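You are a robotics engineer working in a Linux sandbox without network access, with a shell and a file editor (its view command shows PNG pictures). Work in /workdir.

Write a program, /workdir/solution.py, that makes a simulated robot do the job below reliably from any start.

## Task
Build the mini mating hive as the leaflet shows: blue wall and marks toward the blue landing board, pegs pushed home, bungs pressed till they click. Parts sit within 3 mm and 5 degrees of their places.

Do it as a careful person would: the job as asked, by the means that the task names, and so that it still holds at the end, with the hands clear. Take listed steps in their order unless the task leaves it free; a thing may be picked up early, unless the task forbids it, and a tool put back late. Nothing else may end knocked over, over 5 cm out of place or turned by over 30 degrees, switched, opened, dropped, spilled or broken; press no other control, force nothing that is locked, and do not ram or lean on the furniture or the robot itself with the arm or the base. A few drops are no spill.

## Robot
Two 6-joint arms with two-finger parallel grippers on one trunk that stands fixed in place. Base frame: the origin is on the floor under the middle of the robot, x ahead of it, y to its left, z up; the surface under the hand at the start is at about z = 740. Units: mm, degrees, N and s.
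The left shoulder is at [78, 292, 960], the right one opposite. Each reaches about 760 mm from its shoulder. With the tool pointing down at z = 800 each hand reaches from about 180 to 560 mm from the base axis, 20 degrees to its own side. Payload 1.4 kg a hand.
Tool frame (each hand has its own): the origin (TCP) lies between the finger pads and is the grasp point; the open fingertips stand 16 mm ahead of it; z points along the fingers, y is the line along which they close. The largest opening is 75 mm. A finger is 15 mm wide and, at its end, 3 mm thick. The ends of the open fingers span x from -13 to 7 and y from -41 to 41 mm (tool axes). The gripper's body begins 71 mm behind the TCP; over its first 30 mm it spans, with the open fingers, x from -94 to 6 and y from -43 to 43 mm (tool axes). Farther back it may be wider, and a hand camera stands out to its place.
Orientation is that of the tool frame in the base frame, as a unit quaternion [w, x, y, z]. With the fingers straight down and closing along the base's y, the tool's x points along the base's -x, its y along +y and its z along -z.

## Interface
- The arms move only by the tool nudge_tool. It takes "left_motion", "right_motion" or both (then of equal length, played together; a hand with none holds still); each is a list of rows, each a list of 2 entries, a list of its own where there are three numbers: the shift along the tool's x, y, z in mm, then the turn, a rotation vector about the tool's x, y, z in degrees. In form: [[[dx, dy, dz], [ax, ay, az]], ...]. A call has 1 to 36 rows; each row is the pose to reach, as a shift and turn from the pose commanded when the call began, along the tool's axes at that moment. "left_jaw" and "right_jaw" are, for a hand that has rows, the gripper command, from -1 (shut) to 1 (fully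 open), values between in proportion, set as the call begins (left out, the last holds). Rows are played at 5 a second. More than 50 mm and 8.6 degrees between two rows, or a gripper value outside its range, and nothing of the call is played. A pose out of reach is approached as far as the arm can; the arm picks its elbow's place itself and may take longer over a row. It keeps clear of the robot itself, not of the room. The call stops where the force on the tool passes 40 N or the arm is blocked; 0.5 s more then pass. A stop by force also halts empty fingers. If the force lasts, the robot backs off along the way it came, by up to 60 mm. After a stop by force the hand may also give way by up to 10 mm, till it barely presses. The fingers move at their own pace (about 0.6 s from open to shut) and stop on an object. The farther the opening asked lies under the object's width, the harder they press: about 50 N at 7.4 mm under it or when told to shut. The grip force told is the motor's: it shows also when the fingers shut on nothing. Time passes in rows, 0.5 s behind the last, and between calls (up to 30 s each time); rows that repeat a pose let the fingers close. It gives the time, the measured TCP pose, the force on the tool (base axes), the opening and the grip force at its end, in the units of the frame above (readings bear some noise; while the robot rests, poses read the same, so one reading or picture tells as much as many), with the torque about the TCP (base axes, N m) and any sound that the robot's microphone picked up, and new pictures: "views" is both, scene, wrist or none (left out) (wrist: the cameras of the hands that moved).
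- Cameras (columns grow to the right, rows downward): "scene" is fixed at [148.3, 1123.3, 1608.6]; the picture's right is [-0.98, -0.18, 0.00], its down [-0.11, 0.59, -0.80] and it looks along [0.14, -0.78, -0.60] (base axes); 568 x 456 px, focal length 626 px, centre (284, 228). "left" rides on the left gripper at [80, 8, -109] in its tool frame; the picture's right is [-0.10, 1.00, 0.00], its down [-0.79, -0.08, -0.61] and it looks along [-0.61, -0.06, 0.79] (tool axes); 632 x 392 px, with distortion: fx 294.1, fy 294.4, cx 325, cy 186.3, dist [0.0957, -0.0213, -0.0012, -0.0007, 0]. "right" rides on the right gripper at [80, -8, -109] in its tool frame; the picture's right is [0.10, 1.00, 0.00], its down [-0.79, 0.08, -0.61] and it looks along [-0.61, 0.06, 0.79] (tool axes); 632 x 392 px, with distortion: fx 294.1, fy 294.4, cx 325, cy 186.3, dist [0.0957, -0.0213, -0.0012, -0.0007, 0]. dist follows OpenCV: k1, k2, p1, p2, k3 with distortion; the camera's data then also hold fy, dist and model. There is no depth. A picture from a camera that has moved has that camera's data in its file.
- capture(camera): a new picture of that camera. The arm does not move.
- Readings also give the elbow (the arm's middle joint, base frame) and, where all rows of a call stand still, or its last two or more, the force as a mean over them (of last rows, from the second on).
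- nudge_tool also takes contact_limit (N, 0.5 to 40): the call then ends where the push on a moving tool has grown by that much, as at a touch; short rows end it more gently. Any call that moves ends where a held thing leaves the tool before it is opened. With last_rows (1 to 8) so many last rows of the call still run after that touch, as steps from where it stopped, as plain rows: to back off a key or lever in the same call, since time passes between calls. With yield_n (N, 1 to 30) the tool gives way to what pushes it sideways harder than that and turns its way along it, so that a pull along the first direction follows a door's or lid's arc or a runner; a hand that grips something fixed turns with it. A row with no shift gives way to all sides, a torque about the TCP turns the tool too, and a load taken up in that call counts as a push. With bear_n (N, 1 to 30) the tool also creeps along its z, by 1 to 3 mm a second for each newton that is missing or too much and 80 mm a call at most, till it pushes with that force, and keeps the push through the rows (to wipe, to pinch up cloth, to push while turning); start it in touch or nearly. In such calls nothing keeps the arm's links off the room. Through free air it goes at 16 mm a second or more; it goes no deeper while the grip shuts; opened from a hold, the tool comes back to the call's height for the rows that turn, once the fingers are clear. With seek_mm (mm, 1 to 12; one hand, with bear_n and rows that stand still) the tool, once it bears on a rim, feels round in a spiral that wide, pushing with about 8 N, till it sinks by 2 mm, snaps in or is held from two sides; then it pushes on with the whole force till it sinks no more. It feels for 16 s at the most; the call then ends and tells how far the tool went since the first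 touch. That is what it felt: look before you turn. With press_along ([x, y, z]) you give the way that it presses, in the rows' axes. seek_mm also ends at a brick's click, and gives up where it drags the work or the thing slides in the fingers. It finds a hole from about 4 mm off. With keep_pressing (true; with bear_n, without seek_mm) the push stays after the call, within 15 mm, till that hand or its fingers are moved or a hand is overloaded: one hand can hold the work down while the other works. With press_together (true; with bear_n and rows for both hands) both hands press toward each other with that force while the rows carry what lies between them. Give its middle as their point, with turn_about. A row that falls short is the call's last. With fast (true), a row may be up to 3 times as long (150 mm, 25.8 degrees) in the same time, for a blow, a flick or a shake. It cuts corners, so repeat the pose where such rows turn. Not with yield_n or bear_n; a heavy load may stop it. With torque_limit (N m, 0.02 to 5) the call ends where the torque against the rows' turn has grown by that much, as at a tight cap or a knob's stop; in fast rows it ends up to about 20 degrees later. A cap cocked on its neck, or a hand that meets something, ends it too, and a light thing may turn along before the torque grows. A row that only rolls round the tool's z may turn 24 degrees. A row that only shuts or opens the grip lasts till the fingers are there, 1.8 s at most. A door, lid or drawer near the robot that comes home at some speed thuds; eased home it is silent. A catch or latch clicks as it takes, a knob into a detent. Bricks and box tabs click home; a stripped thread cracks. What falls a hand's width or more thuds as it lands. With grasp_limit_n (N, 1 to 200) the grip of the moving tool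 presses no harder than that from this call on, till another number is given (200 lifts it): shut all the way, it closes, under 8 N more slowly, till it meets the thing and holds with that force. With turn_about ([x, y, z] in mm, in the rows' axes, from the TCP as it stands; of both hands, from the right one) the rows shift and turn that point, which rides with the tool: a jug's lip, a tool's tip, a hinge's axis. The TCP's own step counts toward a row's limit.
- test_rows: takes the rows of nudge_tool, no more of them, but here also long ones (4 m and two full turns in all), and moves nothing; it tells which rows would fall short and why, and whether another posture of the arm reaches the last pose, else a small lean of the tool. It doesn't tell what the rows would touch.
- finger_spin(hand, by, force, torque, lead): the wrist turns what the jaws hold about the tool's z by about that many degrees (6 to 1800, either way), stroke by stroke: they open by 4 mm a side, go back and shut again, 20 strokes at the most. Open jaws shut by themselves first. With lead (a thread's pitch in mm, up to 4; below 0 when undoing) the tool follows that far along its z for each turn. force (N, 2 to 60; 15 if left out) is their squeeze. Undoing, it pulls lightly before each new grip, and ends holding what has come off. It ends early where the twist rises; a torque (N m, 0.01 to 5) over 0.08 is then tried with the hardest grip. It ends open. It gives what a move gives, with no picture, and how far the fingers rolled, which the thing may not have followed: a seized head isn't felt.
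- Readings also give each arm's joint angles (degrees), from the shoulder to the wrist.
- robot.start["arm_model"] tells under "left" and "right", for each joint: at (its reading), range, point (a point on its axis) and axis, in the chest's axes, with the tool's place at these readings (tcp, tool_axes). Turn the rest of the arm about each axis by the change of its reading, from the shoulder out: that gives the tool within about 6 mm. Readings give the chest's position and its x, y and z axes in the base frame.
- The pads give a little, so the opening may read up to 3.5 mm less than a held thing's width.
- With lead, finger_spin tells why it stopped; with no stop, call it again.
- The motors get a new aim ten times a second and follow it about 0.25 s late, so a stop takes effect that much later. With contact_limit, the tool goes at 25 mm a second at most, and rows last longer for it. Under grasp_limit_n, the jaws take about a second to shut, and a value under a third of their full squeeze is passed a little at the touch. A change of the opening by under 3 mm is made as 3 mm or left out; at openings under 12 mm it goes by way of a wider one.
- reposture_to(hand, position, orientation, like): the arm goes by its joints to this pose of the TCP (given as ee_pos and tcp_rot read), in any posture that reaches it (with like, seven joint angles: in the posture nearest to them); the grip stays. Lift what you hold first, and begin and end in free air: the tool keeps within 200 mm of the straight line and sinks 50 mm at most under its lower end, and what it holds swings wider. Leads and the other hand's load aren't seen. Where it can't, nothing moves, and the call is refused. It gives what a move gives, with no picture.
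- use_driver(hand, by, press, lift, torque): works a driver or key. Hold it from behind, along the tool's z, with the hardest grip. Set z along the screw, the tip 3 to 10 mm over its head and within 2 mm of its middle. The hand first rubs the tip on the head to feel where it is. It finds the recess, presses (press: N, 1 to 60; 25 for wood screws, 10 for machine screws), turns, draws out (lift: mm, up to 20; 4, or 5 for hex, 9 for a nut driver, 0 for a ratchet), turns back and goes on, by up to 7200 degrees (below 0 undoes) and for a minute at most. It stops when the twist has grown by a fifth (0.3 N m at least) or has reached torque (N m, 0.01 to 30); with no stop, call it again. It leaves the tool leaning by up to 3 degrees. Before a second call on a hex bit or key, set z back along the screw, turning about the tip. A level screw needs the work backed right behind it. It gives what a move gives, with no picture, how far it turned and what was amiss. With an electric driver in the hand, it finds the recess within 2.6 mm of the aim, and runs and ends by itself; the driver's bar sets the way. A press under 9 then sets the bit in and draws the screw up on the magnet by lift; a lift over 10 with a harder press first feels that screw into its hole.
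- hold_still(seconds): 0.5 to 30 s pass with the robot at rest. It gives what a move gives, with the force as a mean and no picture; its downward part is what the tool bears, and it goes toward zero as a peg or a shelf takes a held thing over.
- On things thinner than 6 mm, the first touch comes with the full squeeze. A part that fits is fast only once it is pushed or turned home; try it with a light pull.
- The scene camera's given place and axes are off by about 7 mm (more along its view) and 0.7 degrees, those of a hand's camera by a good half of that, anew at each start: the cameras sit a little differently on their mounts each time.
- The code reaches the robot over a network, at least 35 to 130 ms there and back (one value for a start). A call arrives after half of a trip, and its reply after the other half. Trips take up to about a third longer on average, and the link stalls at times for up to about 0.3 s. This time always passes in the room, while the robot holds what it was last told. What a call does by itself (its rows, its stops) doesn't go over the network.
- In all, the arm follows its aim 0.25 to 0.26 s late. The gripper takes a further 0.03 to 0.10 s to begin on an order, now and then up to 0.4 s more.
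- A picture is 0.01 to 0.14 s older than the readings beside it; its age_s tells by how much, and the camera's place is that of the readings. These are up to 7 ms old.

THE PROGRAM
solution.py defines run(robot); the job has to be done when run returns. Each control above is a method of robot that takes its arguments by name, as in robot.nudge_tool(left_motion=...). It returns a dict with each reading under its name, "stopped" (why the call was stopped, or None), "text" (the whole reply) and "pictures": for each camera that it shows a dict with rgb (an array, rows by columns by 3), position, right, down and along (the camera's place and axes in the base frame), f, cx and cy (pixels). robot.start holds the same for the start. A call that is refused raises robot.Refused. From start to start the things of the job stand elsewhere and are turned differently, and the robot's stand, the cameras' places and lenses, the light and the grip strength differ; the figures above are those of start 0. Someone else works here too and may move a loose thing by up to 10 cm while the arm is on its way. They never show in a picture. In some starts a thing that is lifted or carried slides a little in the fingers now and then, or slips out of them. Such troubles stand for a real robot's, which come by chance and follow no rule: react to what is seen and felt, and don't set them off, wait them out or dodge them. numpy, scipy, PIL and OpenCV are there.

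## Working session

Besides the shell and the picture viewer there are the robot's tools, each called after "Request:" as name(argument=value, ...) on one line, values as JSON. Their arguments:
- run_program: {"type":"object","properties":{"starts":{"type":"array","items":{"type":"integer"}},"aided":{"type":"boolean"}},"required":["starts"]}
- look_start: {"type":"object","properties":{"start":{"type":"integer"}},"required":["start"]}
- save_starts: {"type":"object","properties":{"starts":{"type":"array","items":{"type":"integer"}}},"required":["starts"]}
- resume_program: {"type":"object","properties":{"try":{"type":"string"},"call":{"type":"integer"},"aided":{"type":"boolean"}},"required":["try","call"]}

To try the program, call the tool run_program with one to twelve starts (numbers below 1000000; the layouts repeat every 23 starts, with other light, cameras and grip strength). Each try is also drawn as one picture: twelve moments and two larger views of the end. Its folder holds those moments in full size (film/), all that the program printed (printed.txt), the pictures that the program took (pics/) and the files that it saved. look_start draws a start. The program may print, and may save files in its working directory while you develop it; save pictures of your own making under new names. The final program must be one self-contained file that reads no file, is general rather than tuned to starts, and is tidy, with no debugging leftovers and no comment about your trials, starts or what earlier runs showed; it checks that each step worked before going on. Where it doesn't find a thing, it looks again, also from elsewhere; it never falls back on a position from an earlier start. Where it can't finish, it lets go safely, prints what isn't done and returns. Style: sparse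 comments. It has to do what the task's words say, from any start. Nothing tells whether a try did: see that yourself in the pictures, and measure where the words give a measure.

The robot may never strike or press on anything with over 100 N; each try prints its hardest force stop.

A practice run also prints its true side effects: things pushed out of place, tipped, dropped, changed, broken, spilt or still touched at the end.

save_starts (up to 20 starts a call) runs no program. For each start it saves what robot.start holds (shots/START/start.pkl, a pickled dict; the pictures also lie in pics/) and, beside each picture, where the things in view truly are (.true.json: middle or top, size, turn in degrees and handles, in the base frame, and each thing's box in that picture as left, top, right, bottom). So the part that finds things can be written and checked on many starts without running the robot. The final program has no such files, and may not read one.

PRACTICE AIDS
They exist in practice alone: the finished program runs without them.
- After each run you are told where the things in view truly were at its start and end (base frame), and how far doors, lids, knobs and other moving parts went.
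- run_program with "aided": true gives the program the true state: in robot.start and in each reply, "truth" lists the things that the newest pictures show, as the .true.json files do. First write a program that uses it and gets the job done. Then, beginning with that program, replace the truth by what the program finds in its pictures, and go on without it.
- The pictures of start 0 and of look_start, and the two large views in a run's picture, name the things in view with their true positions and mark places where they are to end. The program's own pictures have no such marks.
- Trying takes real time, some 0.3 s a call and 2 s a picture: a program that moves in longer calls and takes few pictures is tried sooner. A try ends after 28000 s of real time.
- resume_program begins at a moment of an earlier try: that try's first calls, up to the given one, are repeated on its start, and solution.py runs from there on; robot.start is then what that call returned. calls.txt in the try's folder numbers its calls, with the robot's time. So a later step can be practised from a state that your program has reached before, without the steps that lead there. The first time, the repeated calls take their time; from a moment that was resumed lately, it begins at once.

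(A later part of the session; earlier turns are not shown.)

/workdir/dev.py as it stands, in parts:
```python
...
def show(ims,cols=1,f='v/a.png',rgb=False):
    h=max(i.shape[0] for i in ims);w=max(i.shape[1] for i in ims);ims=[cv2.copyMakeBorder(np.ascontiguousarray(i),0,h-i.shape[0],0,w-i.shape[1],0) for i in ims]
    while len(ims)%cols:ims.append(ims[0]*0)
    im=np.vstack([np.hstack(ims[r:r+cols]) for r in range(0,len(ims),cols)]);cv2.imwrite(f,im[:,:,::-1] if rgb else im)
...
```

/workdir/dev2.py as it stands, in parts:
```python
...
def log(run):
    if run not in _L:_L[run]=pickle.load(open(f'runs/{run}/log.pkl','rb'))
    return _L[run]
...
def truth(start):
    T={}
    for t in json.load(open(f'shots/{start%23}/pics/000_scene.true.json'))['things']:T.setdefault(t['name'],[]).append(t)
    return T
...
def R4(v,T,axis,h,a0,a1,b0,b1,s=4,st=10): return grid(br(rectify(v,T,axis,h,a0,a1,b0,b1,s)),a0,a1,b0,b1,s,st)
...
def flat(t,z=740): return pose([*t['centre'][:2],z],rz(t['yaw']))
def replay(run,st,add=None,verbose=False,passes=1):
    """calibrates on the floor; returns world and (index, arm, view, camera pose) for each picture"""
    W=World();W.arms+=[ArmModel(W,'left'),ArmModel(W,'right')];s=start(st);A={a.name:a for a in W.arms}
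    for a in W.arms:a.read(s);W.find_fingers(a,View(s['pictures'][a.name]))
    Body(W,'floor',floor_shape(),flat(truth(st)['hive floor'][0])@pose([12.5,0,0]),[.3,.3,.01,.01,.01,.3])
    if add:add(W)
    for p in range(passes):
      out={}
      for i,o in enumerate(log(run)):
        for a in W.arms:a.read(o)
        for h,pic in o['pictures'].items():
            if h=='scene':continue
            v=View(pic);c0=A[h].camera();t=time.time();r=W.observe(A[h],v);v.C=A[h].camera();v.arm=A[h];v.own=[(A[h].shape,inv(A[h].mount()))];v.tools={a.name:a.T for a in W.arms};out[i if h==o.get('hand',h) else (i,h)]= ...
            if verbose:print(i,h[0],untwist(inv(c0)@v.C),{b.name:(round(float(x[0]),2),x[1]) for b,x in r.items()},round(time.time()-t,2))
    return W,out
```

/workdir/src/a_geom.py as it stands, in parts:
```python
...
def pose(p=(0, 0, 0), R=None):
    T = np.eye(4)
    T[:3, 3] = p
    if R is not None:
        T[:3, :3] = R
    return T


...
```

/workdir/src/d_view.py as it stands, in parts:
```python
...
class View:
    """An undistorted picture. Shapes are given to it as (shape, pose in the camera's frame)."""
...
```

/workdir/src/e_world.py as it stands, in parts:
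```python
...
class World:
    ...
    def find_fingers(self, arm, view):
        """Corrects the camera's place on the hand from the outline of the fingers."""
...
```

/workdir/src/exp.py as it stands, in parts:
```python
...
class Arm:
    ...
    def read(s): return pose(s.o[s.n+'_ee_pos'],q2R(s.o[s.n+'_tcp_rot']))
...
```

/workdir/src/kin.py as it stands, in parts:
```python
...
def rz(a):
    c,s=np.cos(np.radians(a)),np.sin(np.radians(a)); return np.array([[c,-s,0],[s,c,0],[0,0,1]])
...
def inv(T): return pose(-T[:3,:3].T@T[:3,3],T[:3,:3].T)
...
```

View /workdir/start0/pics/000_scene.png

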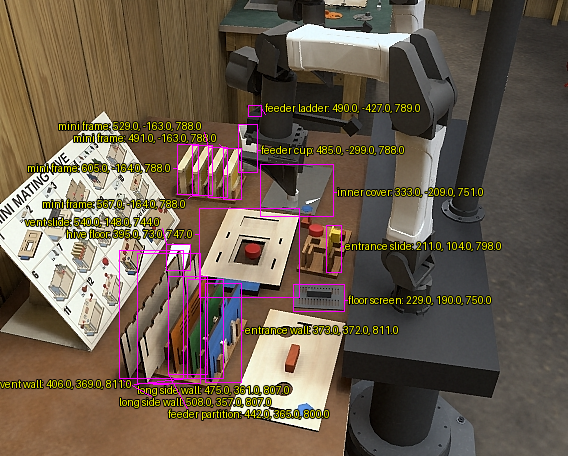

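```bash
cd /workdir; cat src/exp.py; cat mont.py; sed -n '/def grid/,/PLY=/p' dev.py; python3 - <<'E'
import re
s=open('dev2.py').read()
s=s.replace("for a in W.arms:a.read(s);W.find_fingers(a,View(s['pictures'][a.name]))","for a in W.arms:a.read(s)\n    for a in W.arms:W.find_fingers(a,View(s['pictures'][a.name]))")
open('dev2.py','w').write(s)
E
python3 - <<'E'
exec(open('dev2.py').read())
W,V=replay('006_start21',21,verbose=True)
E
```

```text
import pickle,time
LOG=[]
class Arm:
    def __init__(s,robot,n):
        s.r=robot;s.n=n;s.side=1 if n=='left' else -1
        s.T=pose(robot.start[n+'_ee_pos'],q2R(robot.start[n+'_tcp_rot']));s.o=robot.start
    def read(s): return pose(s.o[s.n+'_ee_pos'],q2R(s.o[s.n+'_tcp_rot']))
    def rows(s,Ts,**kw):
        rows=[]
        for T in Ts:
            D=inv(s.T)@T;rows.append([D[:3,3].tolist(),rvec(D[:3,:3]).tolist()])
        o=s.r.nudge_tool(**{s.n+'_motion':rows},**kw);s.T=Ts[-1];s.o=o
        o2=dict(o);o2['cmd']=s.T;o2['hand']=s.n;o2.pop('truth',None);LOG.append(o2)
        if o['stopped'] or 'out of reach' in o['text']:print('STOP',o['stopped'],o['text'])
        return o
    def go(s,T,**kw):
        q0=ik(s.side,s.T);q1=ik(s.side,T)
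        if margin(q1)<0: print('unreachable',T[:3,3],q1);return None
        for n in range(1,100):
            Ts=[fk(s.side,q0+(q1-q0)*k/n) for k in range(n+1)]
            if all(np.linalg.norm(a[:3,3]-b[:3,3])<40 and np.linalg.norm(rvec(a[:3,:3].T@b[:3,:3]))<8 for a,b in zip(Ts,Ts[1:])):break
        Ts=Ts[1:]+[T]*2
        while len(Ts)>36:s.rows(Ts[:30]);Ts=Ts[30:]
        return s.rows(Ts,**kw)
    def look(s,target,dist,az,el,zmin=900,pix=-12):
        # camera sees target from azimuth az (direction of view), el below the horizon
        best=None
        for spin in (0,10,-10,20,-20,35,-35,50,-50,70,-70,90,-90):
          for px in (pix,pix-8,pix+8):
            d=rz(az)@ry(el)@[1,0,0];r=rz(az)@[0,1,0]
            Rc=np.c_[r,np.cross(d,r),d]@rz(spin)@rx(px)
            T=pose(np.array(target)-dist*d,Rc)@inv(mount(s.side))
            q=ik(s.side,T)
            tip=min((T@[x,y,z,1])[2] for x,y,z in [(0,41,16),(0,-41,16),(-94,43,-71),(-94,-43,-71)])
            if margin(q)>3 and tip>zmin: return s.go(T,views='wrist')
        print('no view',target,dist,az,el)
def save(): pickle.dump(LOG,open('log.pkl','wb'))
import sys,pickle,cv2,numpy as np
run=sys.argv[1];idx=[int(i) for i in sys.argv[2].split(',')];s=float(sys.argv[3]);cols=int(sys.argv[4])
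L=pickle.load(open(f'runs/{run}/log.pkl','rb'))
ims=[]
for i in idx:
    im=L[i]['pictures'][L[i]['hand']]['rgb'][:,:,::-1]
    if len(sys.argv)>5:
        x0,y0,x1,y1=map(int,sys.argv[5:9]); im=im[y0:y1,x0:x1]
    im=cv2.resize(im,None,fx=s,fy=s,interpolation=cv2.INTER_CUBIC);cv2.putText(im,str(i),(5,20),0,.7,(0,255,255),2);ims.append(im)
while len(ims)%cols:ims.append(ims[0]*0)
cv2.imwrite('v/a.png',np.vstack([np.hstack(ims[r:r+cols]) for r in range(0,len(ims),cols)]))
def grid(im,a0,a1,b0,b1,s=4,st=10):
    im=im.copy();ov=im.copy()
    for a in range(int(np.ceil(a0/st))*st,int(a1)+1,st):
        x=int((a-a0)*s);cv2.line(ov,(x,0),(x,im.shape[0]),(0,255,255),1)
        if a%(2*st)==0 or s*st>45:cv2.putText(im,str(a),(x-10,12),0,.42,(255,255,0),1,cv2.LINE_AA)
    for b in range(int(np.ceil(b0/st))*st,int(b1)+1,st):
        y=int((b1-b)*s);cv2.line(ov,(0,y),(im.shape[1],y),(0,255,255),1)
        if b%(2*st)==0 or s*st>45:cv2.putText(im,str(b),(0,y+4),0,.42,(255,255,0),1,cv2.LINE_AA)
    return cv2.addWeighted(im,.78,ov,.22,0)
def show(ims,cols=1,f='v/a.png',rgb=False):
    h=max(i.shape[0] for i in ims);w=max(i.shape[1] for i in ims);ims=[cv2.copyMakeBorder(np.ascontiguousarray(i),0,h-i.shape[0],0,w-i.shape[1],0) for i in ims]
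    while len(ims)%cols:ims.append(ims[0]*0)
    im=np.vstack([np.hstack(ims[r:r+cols]) for r in range(0,len(ims),cols)]);cv2.imwrite(f,im[:,:,::-1] if rgb else im)
PLY=(228,200,170);BURN=(45,30,22);BLUE=(60,120,200)
2 l [ 1.81 -6.4  -4.11  1.85 -1.54 -2.67] {'floor': (0.9, 342)} 0.05
3 l [ 2.26  2.12 -0.58  0.83  0.23 -0.41] {'floor': (0.89, 332)} 0.03
4 l [-0.26 -0.31 -0.27 -0.07 -0.09  0.16] {'floor': (0.95, 471)} 0.02
5 l [-0.14 -0.43  0.16  0.01  0.1  -0.26] {'floor': (0.93, 251)} 0.01
6 l [ 1.14 -0.4   1.28 -0.07  0.2   0.3 ] {'floor': (0.86, 460)} 0.02
7 l [-0.65  0.28 -0.06  0.19 -0.08 -0.18] {'floor': (0.84, 453)} 0.02
8 l [ 0.59  0.35  0.41 -0.13  0.19  0.03] {'floor': (0.92, 430)} 0.02
9 l [ 0.03 -0.06  0.58 -0.21  0.08 -0.03] {'floor': (0.87, 390)} 0.02
10 l [ 0.15  0.08  0.32 -0.06  0.05  0.04] {'floor': (0.97, 267)} 0.01
11 l [-0.13  0.12  0.12 -0.06 -0.11  0.01] {'floor': (0.88, 243)} 0.01
12 l [-0.12  0.24 -0.32 -0.11 -0.23 -0.03] {'floor': (0.87, 300)} 0.01
13 l [ 0.14 -0.24 -0.08  0.1   0.02 -0.01] {'floor': (0.89, 265)} 0.01
66 r [-4.91 -8.56 -8.7  -0.66  2.71  3.12] {'floor': (0.94, 350)} 0.05
67 r [ 3.02 -0.73  0.64 -0.55 -0.14  0.2 ] {'floor': (0.94, 385)} 0.02
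68 r [ 0.22 -0.22  0.13 -0.03 -0.24 -0.04] {'floor': (0.96, 380)} 0.02
69 r [ 0.09  0.22  0.35 -0.16  0.03  0.04] {'floor': (0.91, 426)} 0.02
70 r [ 0.47 -0.1   0.23 -0.11 -0.01  0.09] {'floor': (0.92, 438)} 0.02
71 r [-0.13  0.37  0.22 -0.16 -0.01 -0.01] {'floor': (0.92, 218)} 0.01
72 r [-0.73 -0.25  0.04  0.06 -0.13 -0.01] {'floor': (0.96, 242)} 0.01
73 r [-0.24  0.    0.28  0.   -0.03 -0.04] {'floor': (0.9, 251)} 0.01
74 r [ 0.41  0.08  0.1   0.07  0.11 -0.07] {'floor': (0.94, 225)} 0.01
75 r [ 0.13  0.32  0.07 -0.06 -0.15  0.03] {'floor': (0.94, 219)} 0.01
76 r [ 0.34  0.27 -0.05 -0.1  -0.02  0.03] {'floor': (0.88, 260)} 0.01
77 r [ 0.43  0.56 -0.85 -0.27 -0.07  0.19] {'floor': (0.89, 384)} 0.02
127 r [ 0.31 -0.49  0.1   0.13 -0.03 -0.1 ] {'floor': (0.87, 360)} 0.02
128 r [ 0.08  0.15 -0.12 -0.01 -0.01  0.03] {'floor': (1.0, 96)} 0.01
129 r [ 0.25  0.34  0.09 -0.05  0.13 -0.04] {'floor': (0.68, 75)} 0.01
130 r [ 0.64 -0.38  0.13 -0.11  0.   -0.03] {'floor': (0.89, 251)} 0.01
131 r [-0.  0.  0.  0.  0.  0.] {'floor': (0.42, 88)} 0.01
132 r [0. 0. 0. 0. 0. 0.] {} 0.01
133 r [ 0.37 -0.13 -0.07  0.12  0.09  0.01] {'floor': (0.98, 126)} 0.02
134 r [ 0.16 -0.29 -0.18  0.12  0.03 -0.02] {'floor': (0.5, 36)} 0.01
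135 r [0. 0. 0. 0. 0. 0.] {'floor': (0.0, 0)} 0.01
136 r [0. 0. 0. 0. 0. 0.] {} 0.01
137 r [0. 0. 0. 0. 0. 0.] {'floor': (0.0, 0)} 0.01
138 r [ 0. -0.  0.  0.  0.  0.] {'floor': (0.0, 0)} 0.01
139 r [ 0.29  0.06  0.02 -0.1   0.09 -0.06] {'floor': (0.77, 131)} 0.01
```

```bash
cd /workdir; python3 - <<'E'
exec(open('dev2.py').read())
for run in ['005_start1']:
    L=log(run);print([(i,list(o['pictures'])) for i,o in enumerate(L) if o['pictures']])
for k,v in truth(1).items():
    for t in v:print(k,{a:b for a,b in t.items() if a not in('name','box')})
E
python3 mont.py 005_start1 1,2,3,4,5,6,7,8,9,10,11,12,13,14,15,16,17,18 0.8 3
```

```text
[(1, ['left']), (2, ['left']), (3, ['left']), (4, ['left']), (5, ['left']), (6, ['left']), (7, ['left']), (8, ['left']), (9, ['left']), (10, ['left']), (11, ['left']), (12, ['left']), (13, ['left']), (14, ['left']), (15, ['left']), (16, ['left']), (17, ['left']), (18, ['left'])]
hive floor {'centre': [445.0, 139.0, 747.0], 'size': [275.0, 170.0, 15.0], 'yaw': -96.0, 'tilt': 0, 'foot_top_z': [740.0, 755.0]}
long side wall {'centre': [520.0, 470.0, 807.0], 'size': [236.0, 5.0, 114.0], 'yaw': -87.0, 'tilt': 0, 'foot_top_z': [750.0, 863.0]}
long side wall {'centre': [553.0, 472.0, 807.0], 'size': [236.0, 5.0, 114.0], 'yaw': -87.0, 'tilt': 0, 'foot_top_z': [750.0, 863.0]}
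entrance wall {'centre': [418.0, 465.0, 811.0], 'size': [151.0, 12.0, 123.0], 'yaw': -87.0, 'tilt': 0, 'foot_top_z': [750.0, 873.0]}
vent wall {'centre': [451.0, 467.0, 811.0], 'size': [151.0, 12.0, 123.0], 'yaw': -87.0, 'tilt': 0, 'foot_top_z': [750.0, 873.0]}
feeder partition {'centre': [487.0, 468.0, 800.0], 'size': [151.0, 5.0, 100.0], 'yaw': -87.0, 'tilt': 0, 'foot_top_z': [750.0, 850.0]}
floor screen {'centre': [286.0, 206.0, 750.0], 'size': [100.0, 70.0, 20.0], 'yaw': 98.0, 'tilt': 0, 'foot_top_z': [740.0, 760.0]}
feeder cup {'centre': [663.0, -261.0, 788.0], 'size': [82.0, 39.0, 97.0], 'yaw': 42.0, 'tilt': 0, 'foot_top_z': [740.0, 837.0]}
feeder ladder {'centre': [402.0, -283.0, 789.0], 'size': [72.0, 30.0, 99.0], 'yaw': 66.0, 'tilt': 0, 'foot_top_z': [740.0, 839.0]}
mini frame {'centre': [452.0, -118.0, 788.0], 'size': [131.0, 18.0, 76.0], 'yaw': -114.0, 'tilt': 0, 'foot_top_z': [750.0, 826.0]}
mini frame {'centre': [487.0, -133.0, 788.0], 'size': [131.0, 18.0, 76.0], 'yaw': -114.0, 'tilt': 0, 'foot_top_z': [750.0, 826.0]}
mini frame {'centre': [522.0, -149.0, 788.0], 'size': [131.0, 18.0, 76.0], 'yaw': -114.0, 'tilt': 0, 'foot_top_z': [750.0, 826.0]}
mini frame {'centre': [556.0, -164.0, 788.0], 'size': [131.0, 18.0, 76.0], 'yaw': -114.0, 'tilt': 0, 'foot_top_z': [750.0, 826.0]}
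entrance slide {'centre': [203.0, 108.0, 798.0], 'size': [40.0, 20.0, 96.0], 'yaw': -89.0, 'tilt': 1, 'foot_top_z': [750.0, 846.0]}
vent slide {'centre': [249.0, 109.0, 798.0], 'size': [40.0, 20.0, 96.0], 'yaw': -89.0, 'tilt': 1, 'foot_top_z': [750.0, 846.0]}
inner cover {'centre': [254.0, -207.0, 751.0], 'size': [226.0, 135.0, 23.0], 'yaw': -103.0, 'tilt': 0, 'foot_top_z': [740.0, 763.0]}
```

View /workdir/v/a.png

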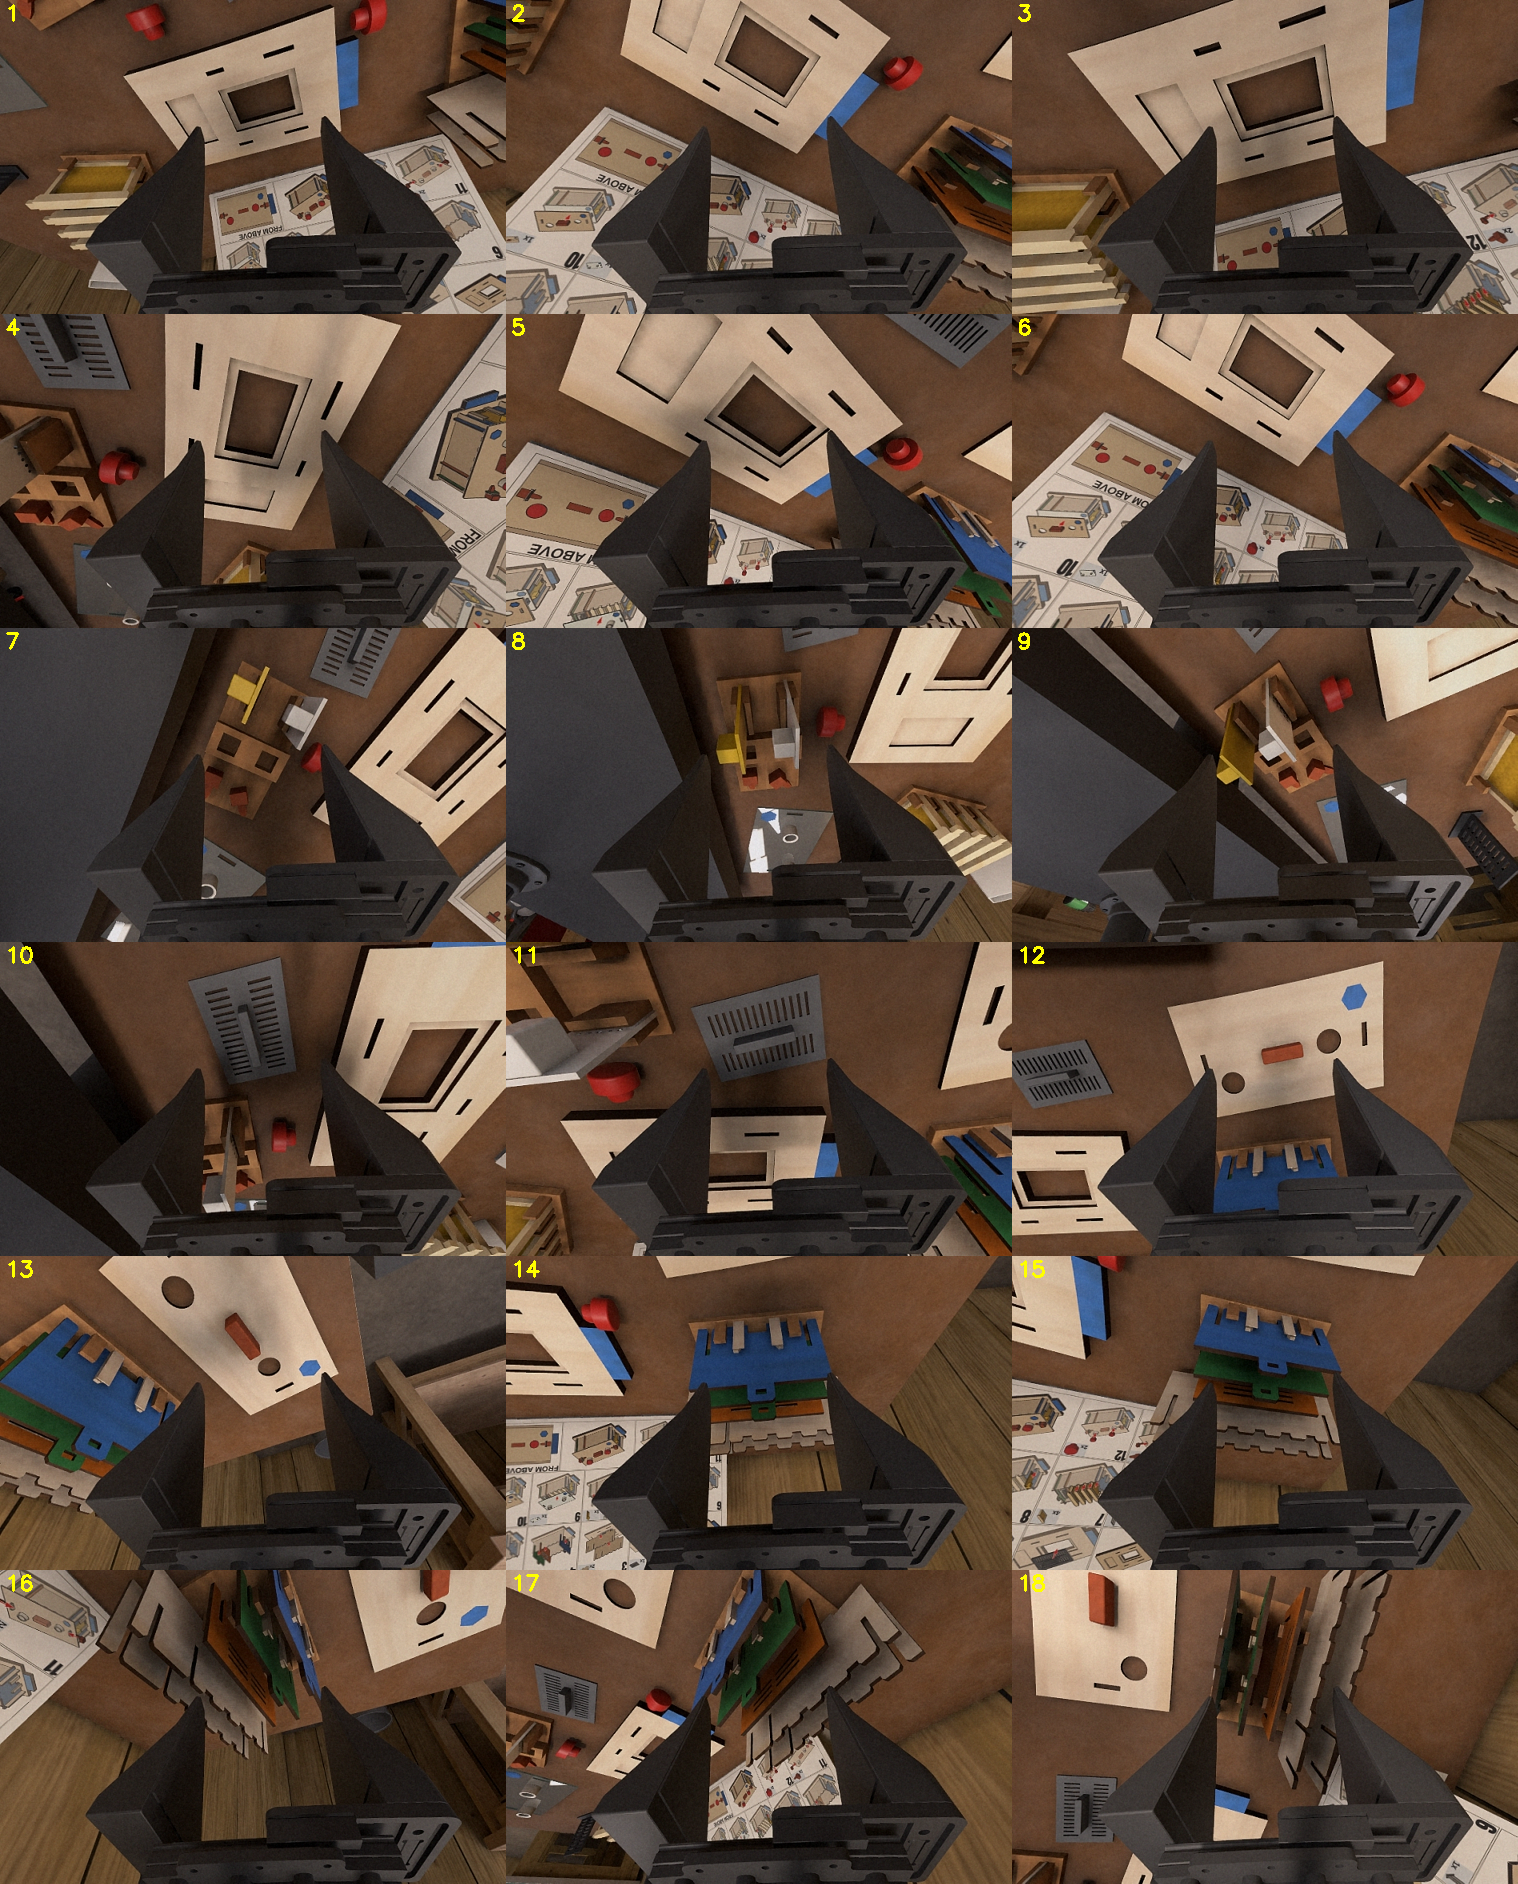

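```bash
cd /workdir; python3 - <<'E'
exec(open('dev2.py').read())
W,V=replay('005_start1',1,verbose=False,passes=2)
t=truth(1)
B=flat(t['entrance wall'][0],750)@pose([0,3.5,0])
G=flat(t['vent wall'][0],750)@pose([0,3.5,0])
O=flat(t['feeder partition'][0],750)
L=flat(t['long side wall'][0],750);L2=flat(t['long side wall'][1],750)
ims=[R4(V[i],inv(V[i].C)@B,'y',-2.5,-90,90,-15,135) for i in (14,13)]+[R4(V[i],inv(V[i].C)@G,'y',-2.5,-90,90,-15,135) for i in (15,17)]+[R4(V[i],inv(V[i].C)@O,'y',2.5,-90,90,-15,135) for i in (16,17)]
show(ims,2)
E
```

```text
(no output)
```

View /workdir/v/a.png

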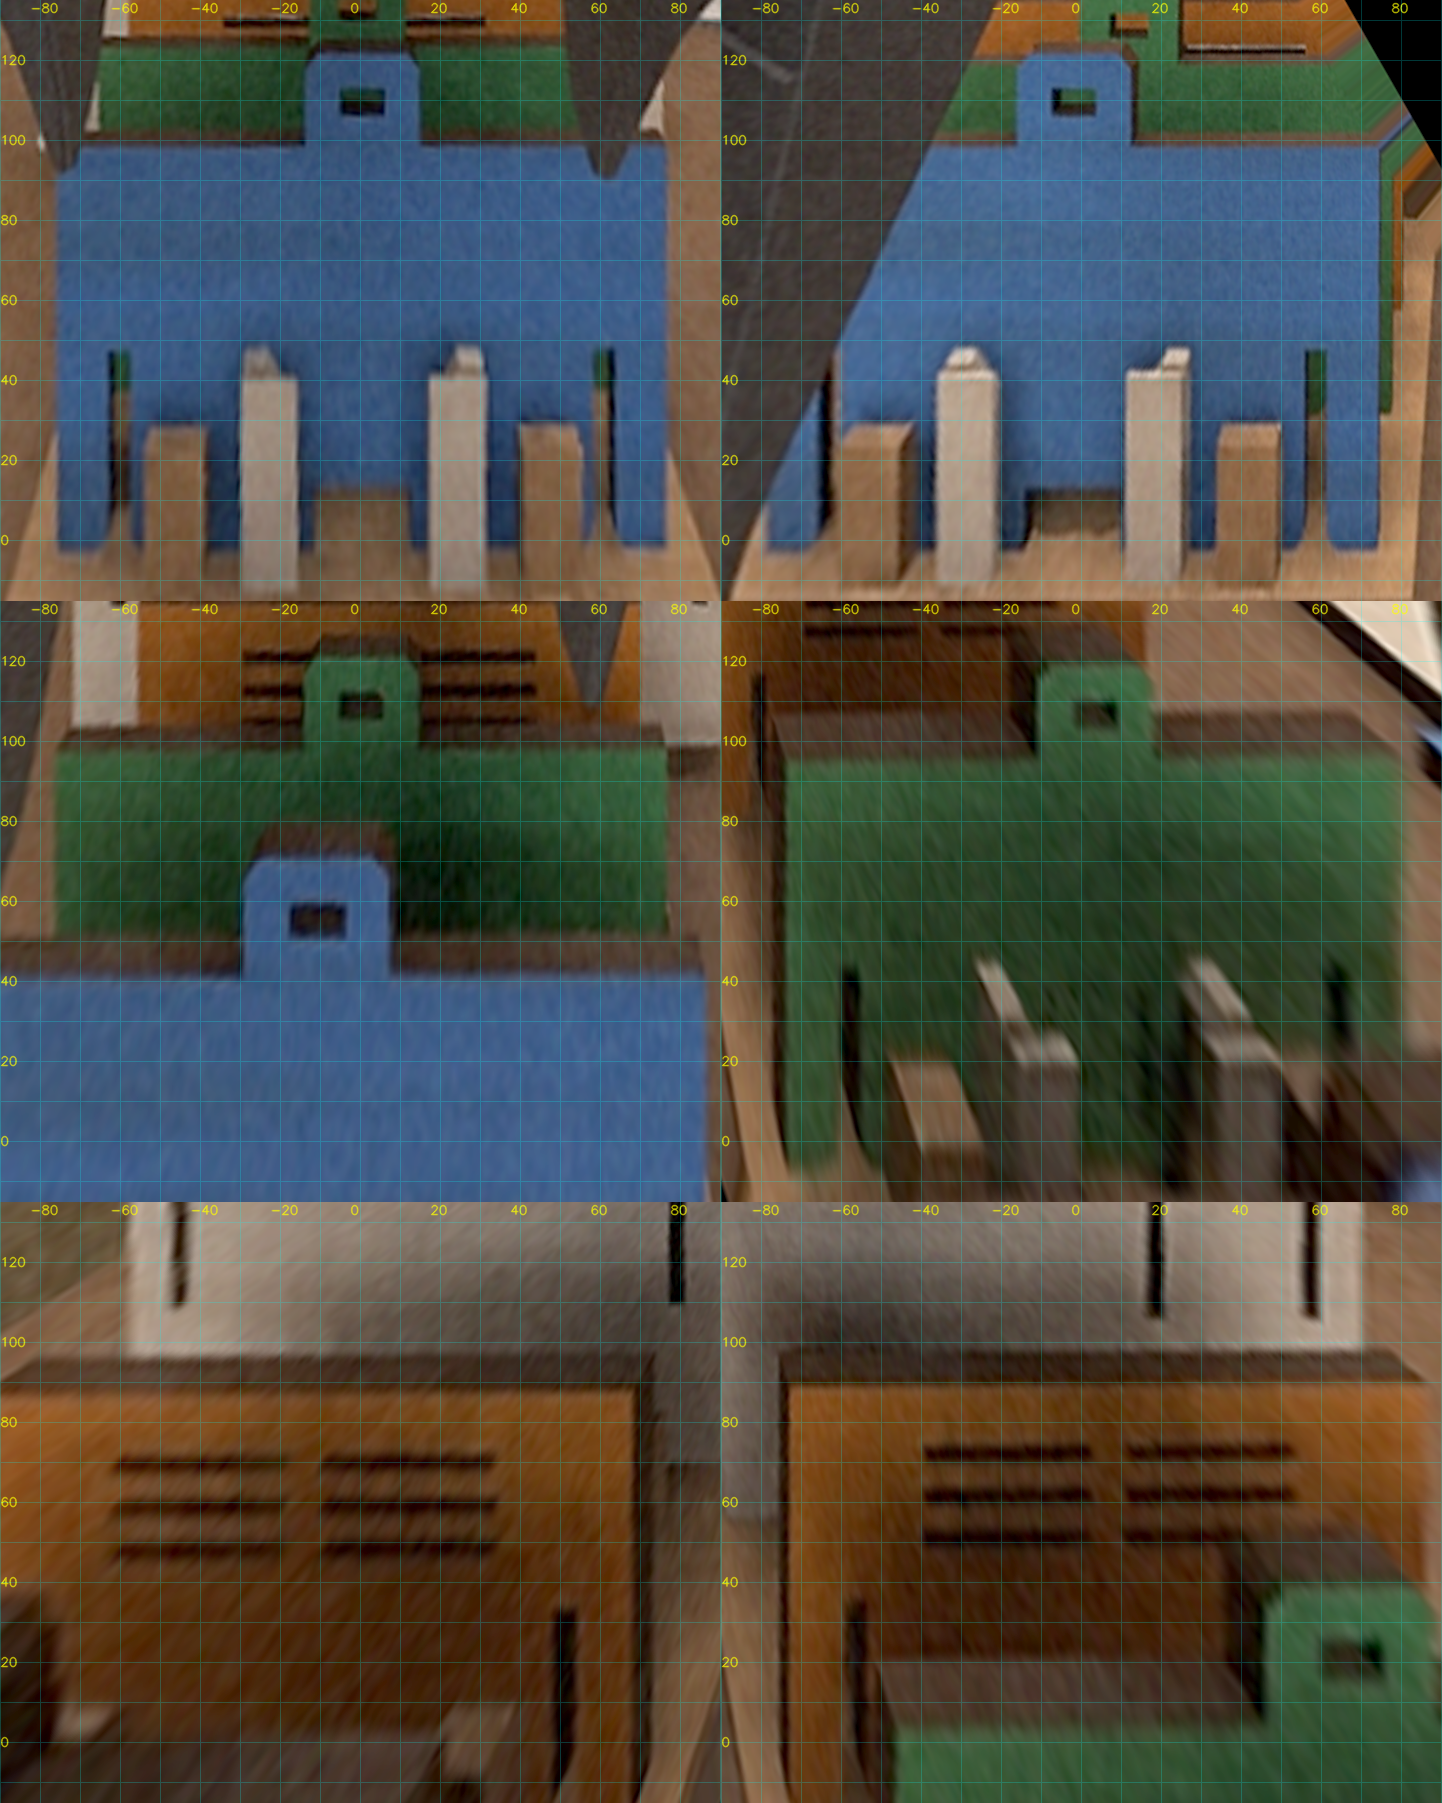

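```bash
cd /workdir; python3 - <<'E'
exec(open('dev2.py').read())
W,V=replay('005_start1',1,verbose=False,passes=2)
t=truth(1)
L=flat(t['long side wall'][0],750);L2=flat(t['long side wall'][1],750)
S=flat(t['floor screen'][0])
ims=[R4(V[i],inv(V[i].C)@L,'y',-2.5,-130,130,-10,130,3) for i in (15,16,17)]+[R4(V[i],inv(V[i].C)@L2,'y',-2.5,-130,130,-10,130,3) for i in (17,)]
ims+=[R4(V[i],inv(V[i].C)@S,'z',2,-65,65,-40,40,6) for i in (10,11)]
ims+=[R4(V[i],inv(V[i].C),'z',745,230,420,300,600,2.5)[:480] for i in ()]
show(ims,2)
im=[R4(V[i],inv(V[i].C)@pose([320,450,740],rz(-90)),'z',5,-150,150,-100,100,2.5) for i in (12,13)]
show(im,2,'v/b.png')
E
```

```text
(no output)
```

View /workdir/v/a.png

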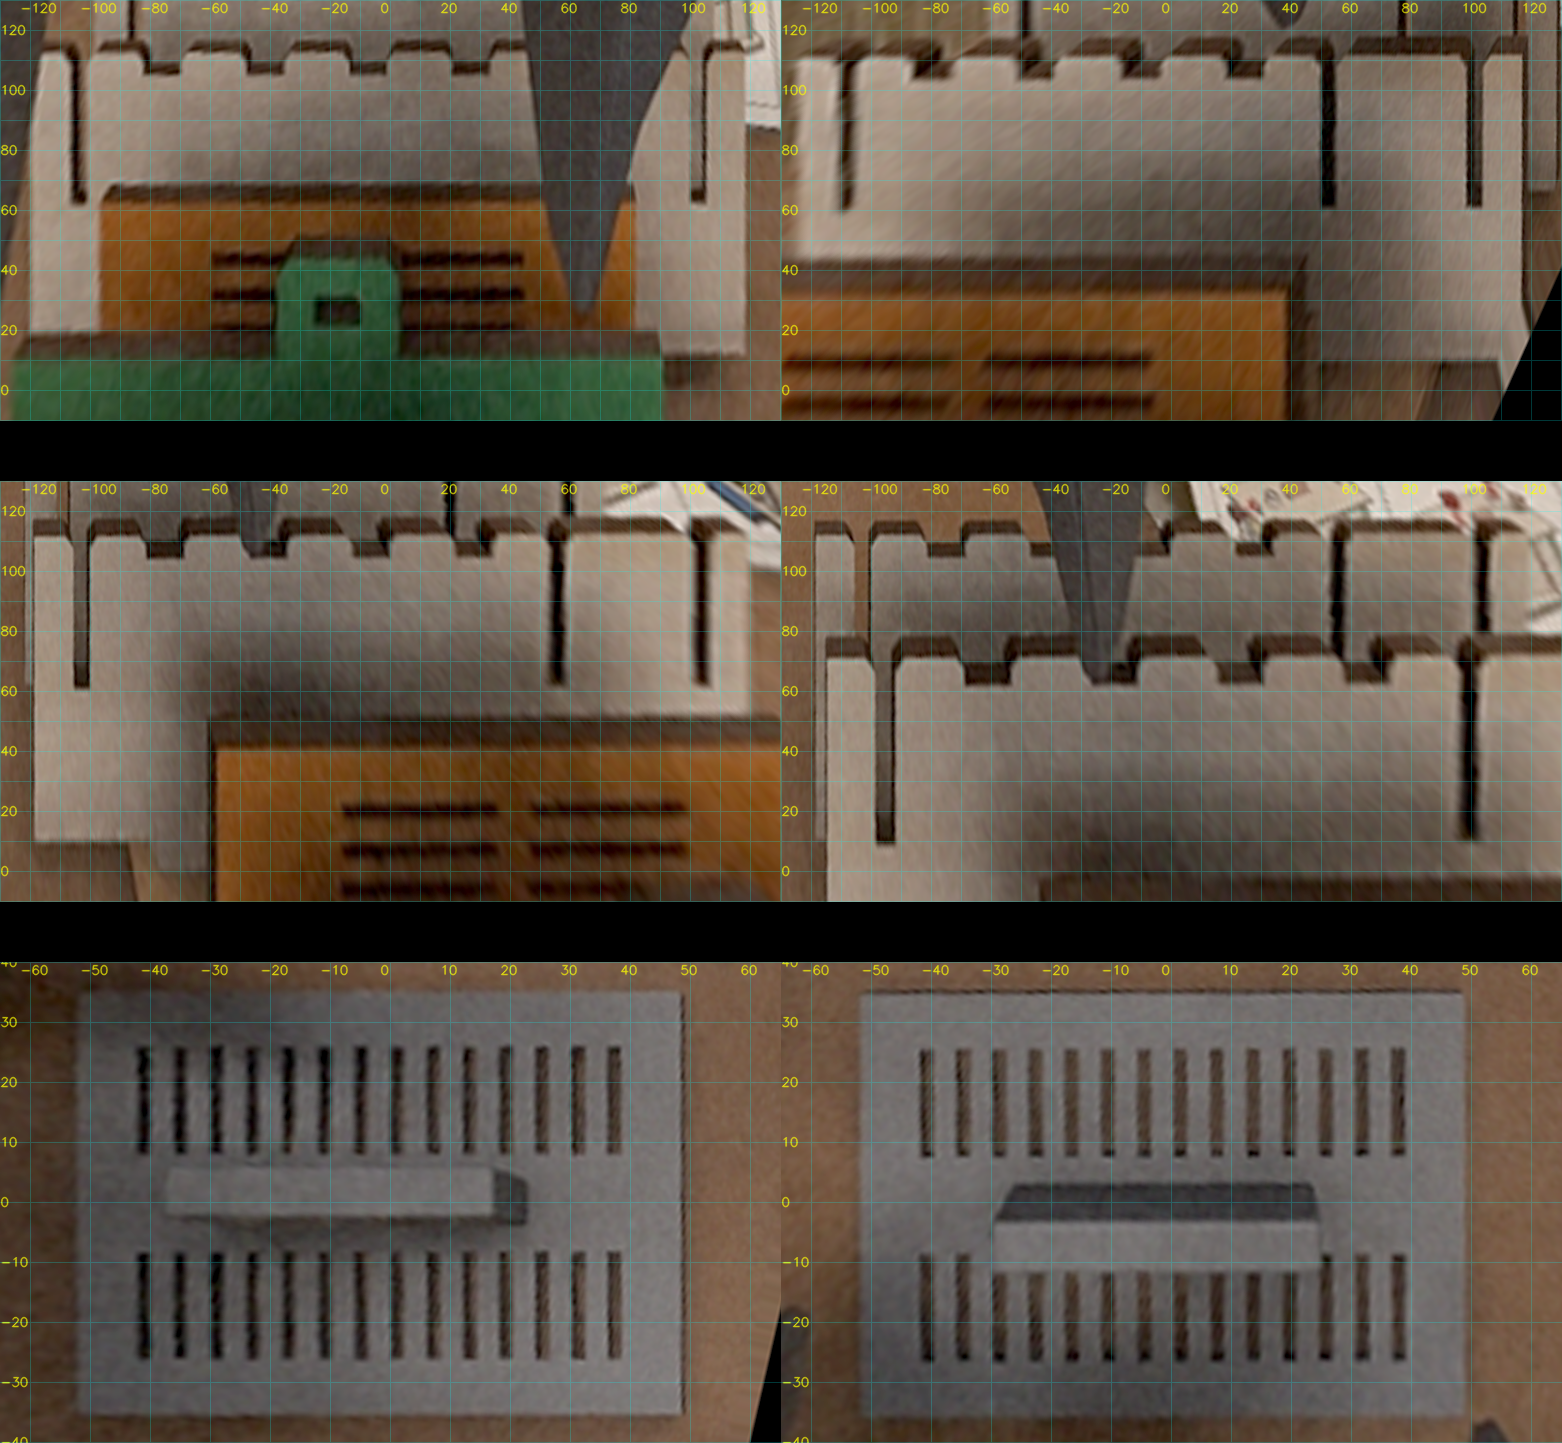

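View /workdir/v/b.png

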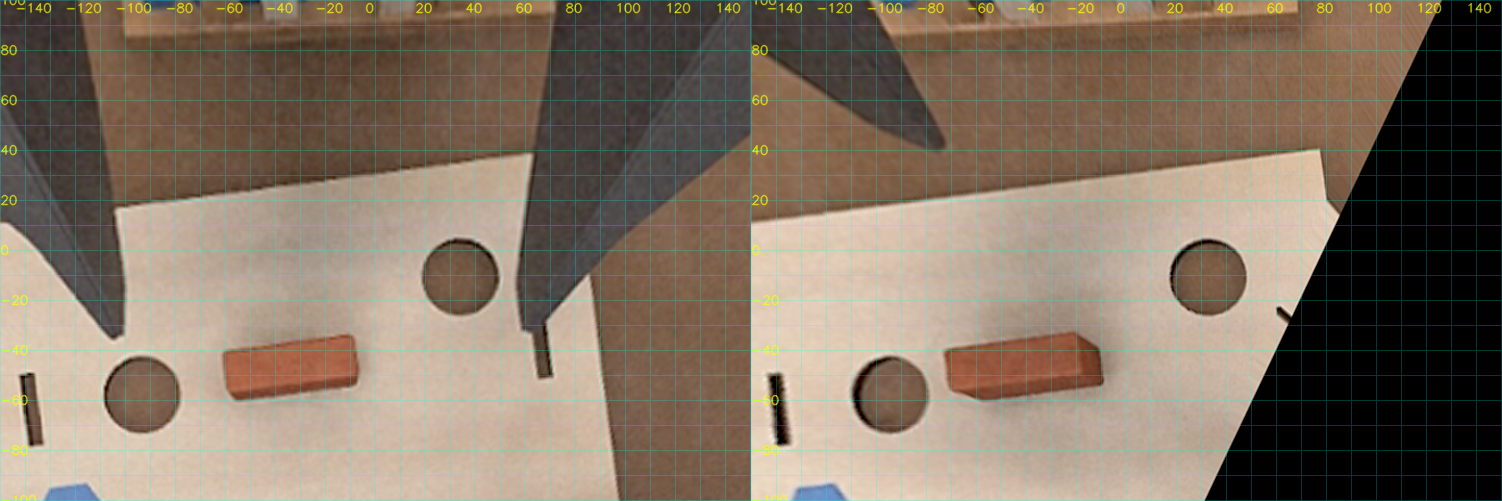

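```bash
cd /workdir; python3 - <<'E'
exec(open('dev2.py').read())
W,V=replay('005_start1',1,verbose=False,passes=2)
t=truth(1)
Ld=pose([320,450,740],rz(-90))@pose([-35,-53,0],rz(7))
im=[R4(V[i],inv(V[i].C)@Ld,'z',5,-130,130,-90,90,3) for i in (12,13)]
S=flat(t['entrance slide'][0])@pose([0,23,0])
im+=[R4(V[i],inv(V[i].C)@S,'z',10,-60,120,-60,60,4.3) for i in (7,8,9,4)]
show(im,2,'v/b.png')
E
python3 mont.py 006_start15 127,128,129,130,131,132,133,134,135,136,137,138,139 0.8 3
```

```text
Traceback (most recent call last):
  File "/workdir/mont.py", line 6, in <module>
    im=L[i]['pictures'][L[i]['hand']]['rgb'][:,:,::-1]
       ~^^^
IndexError: list index out of range
```

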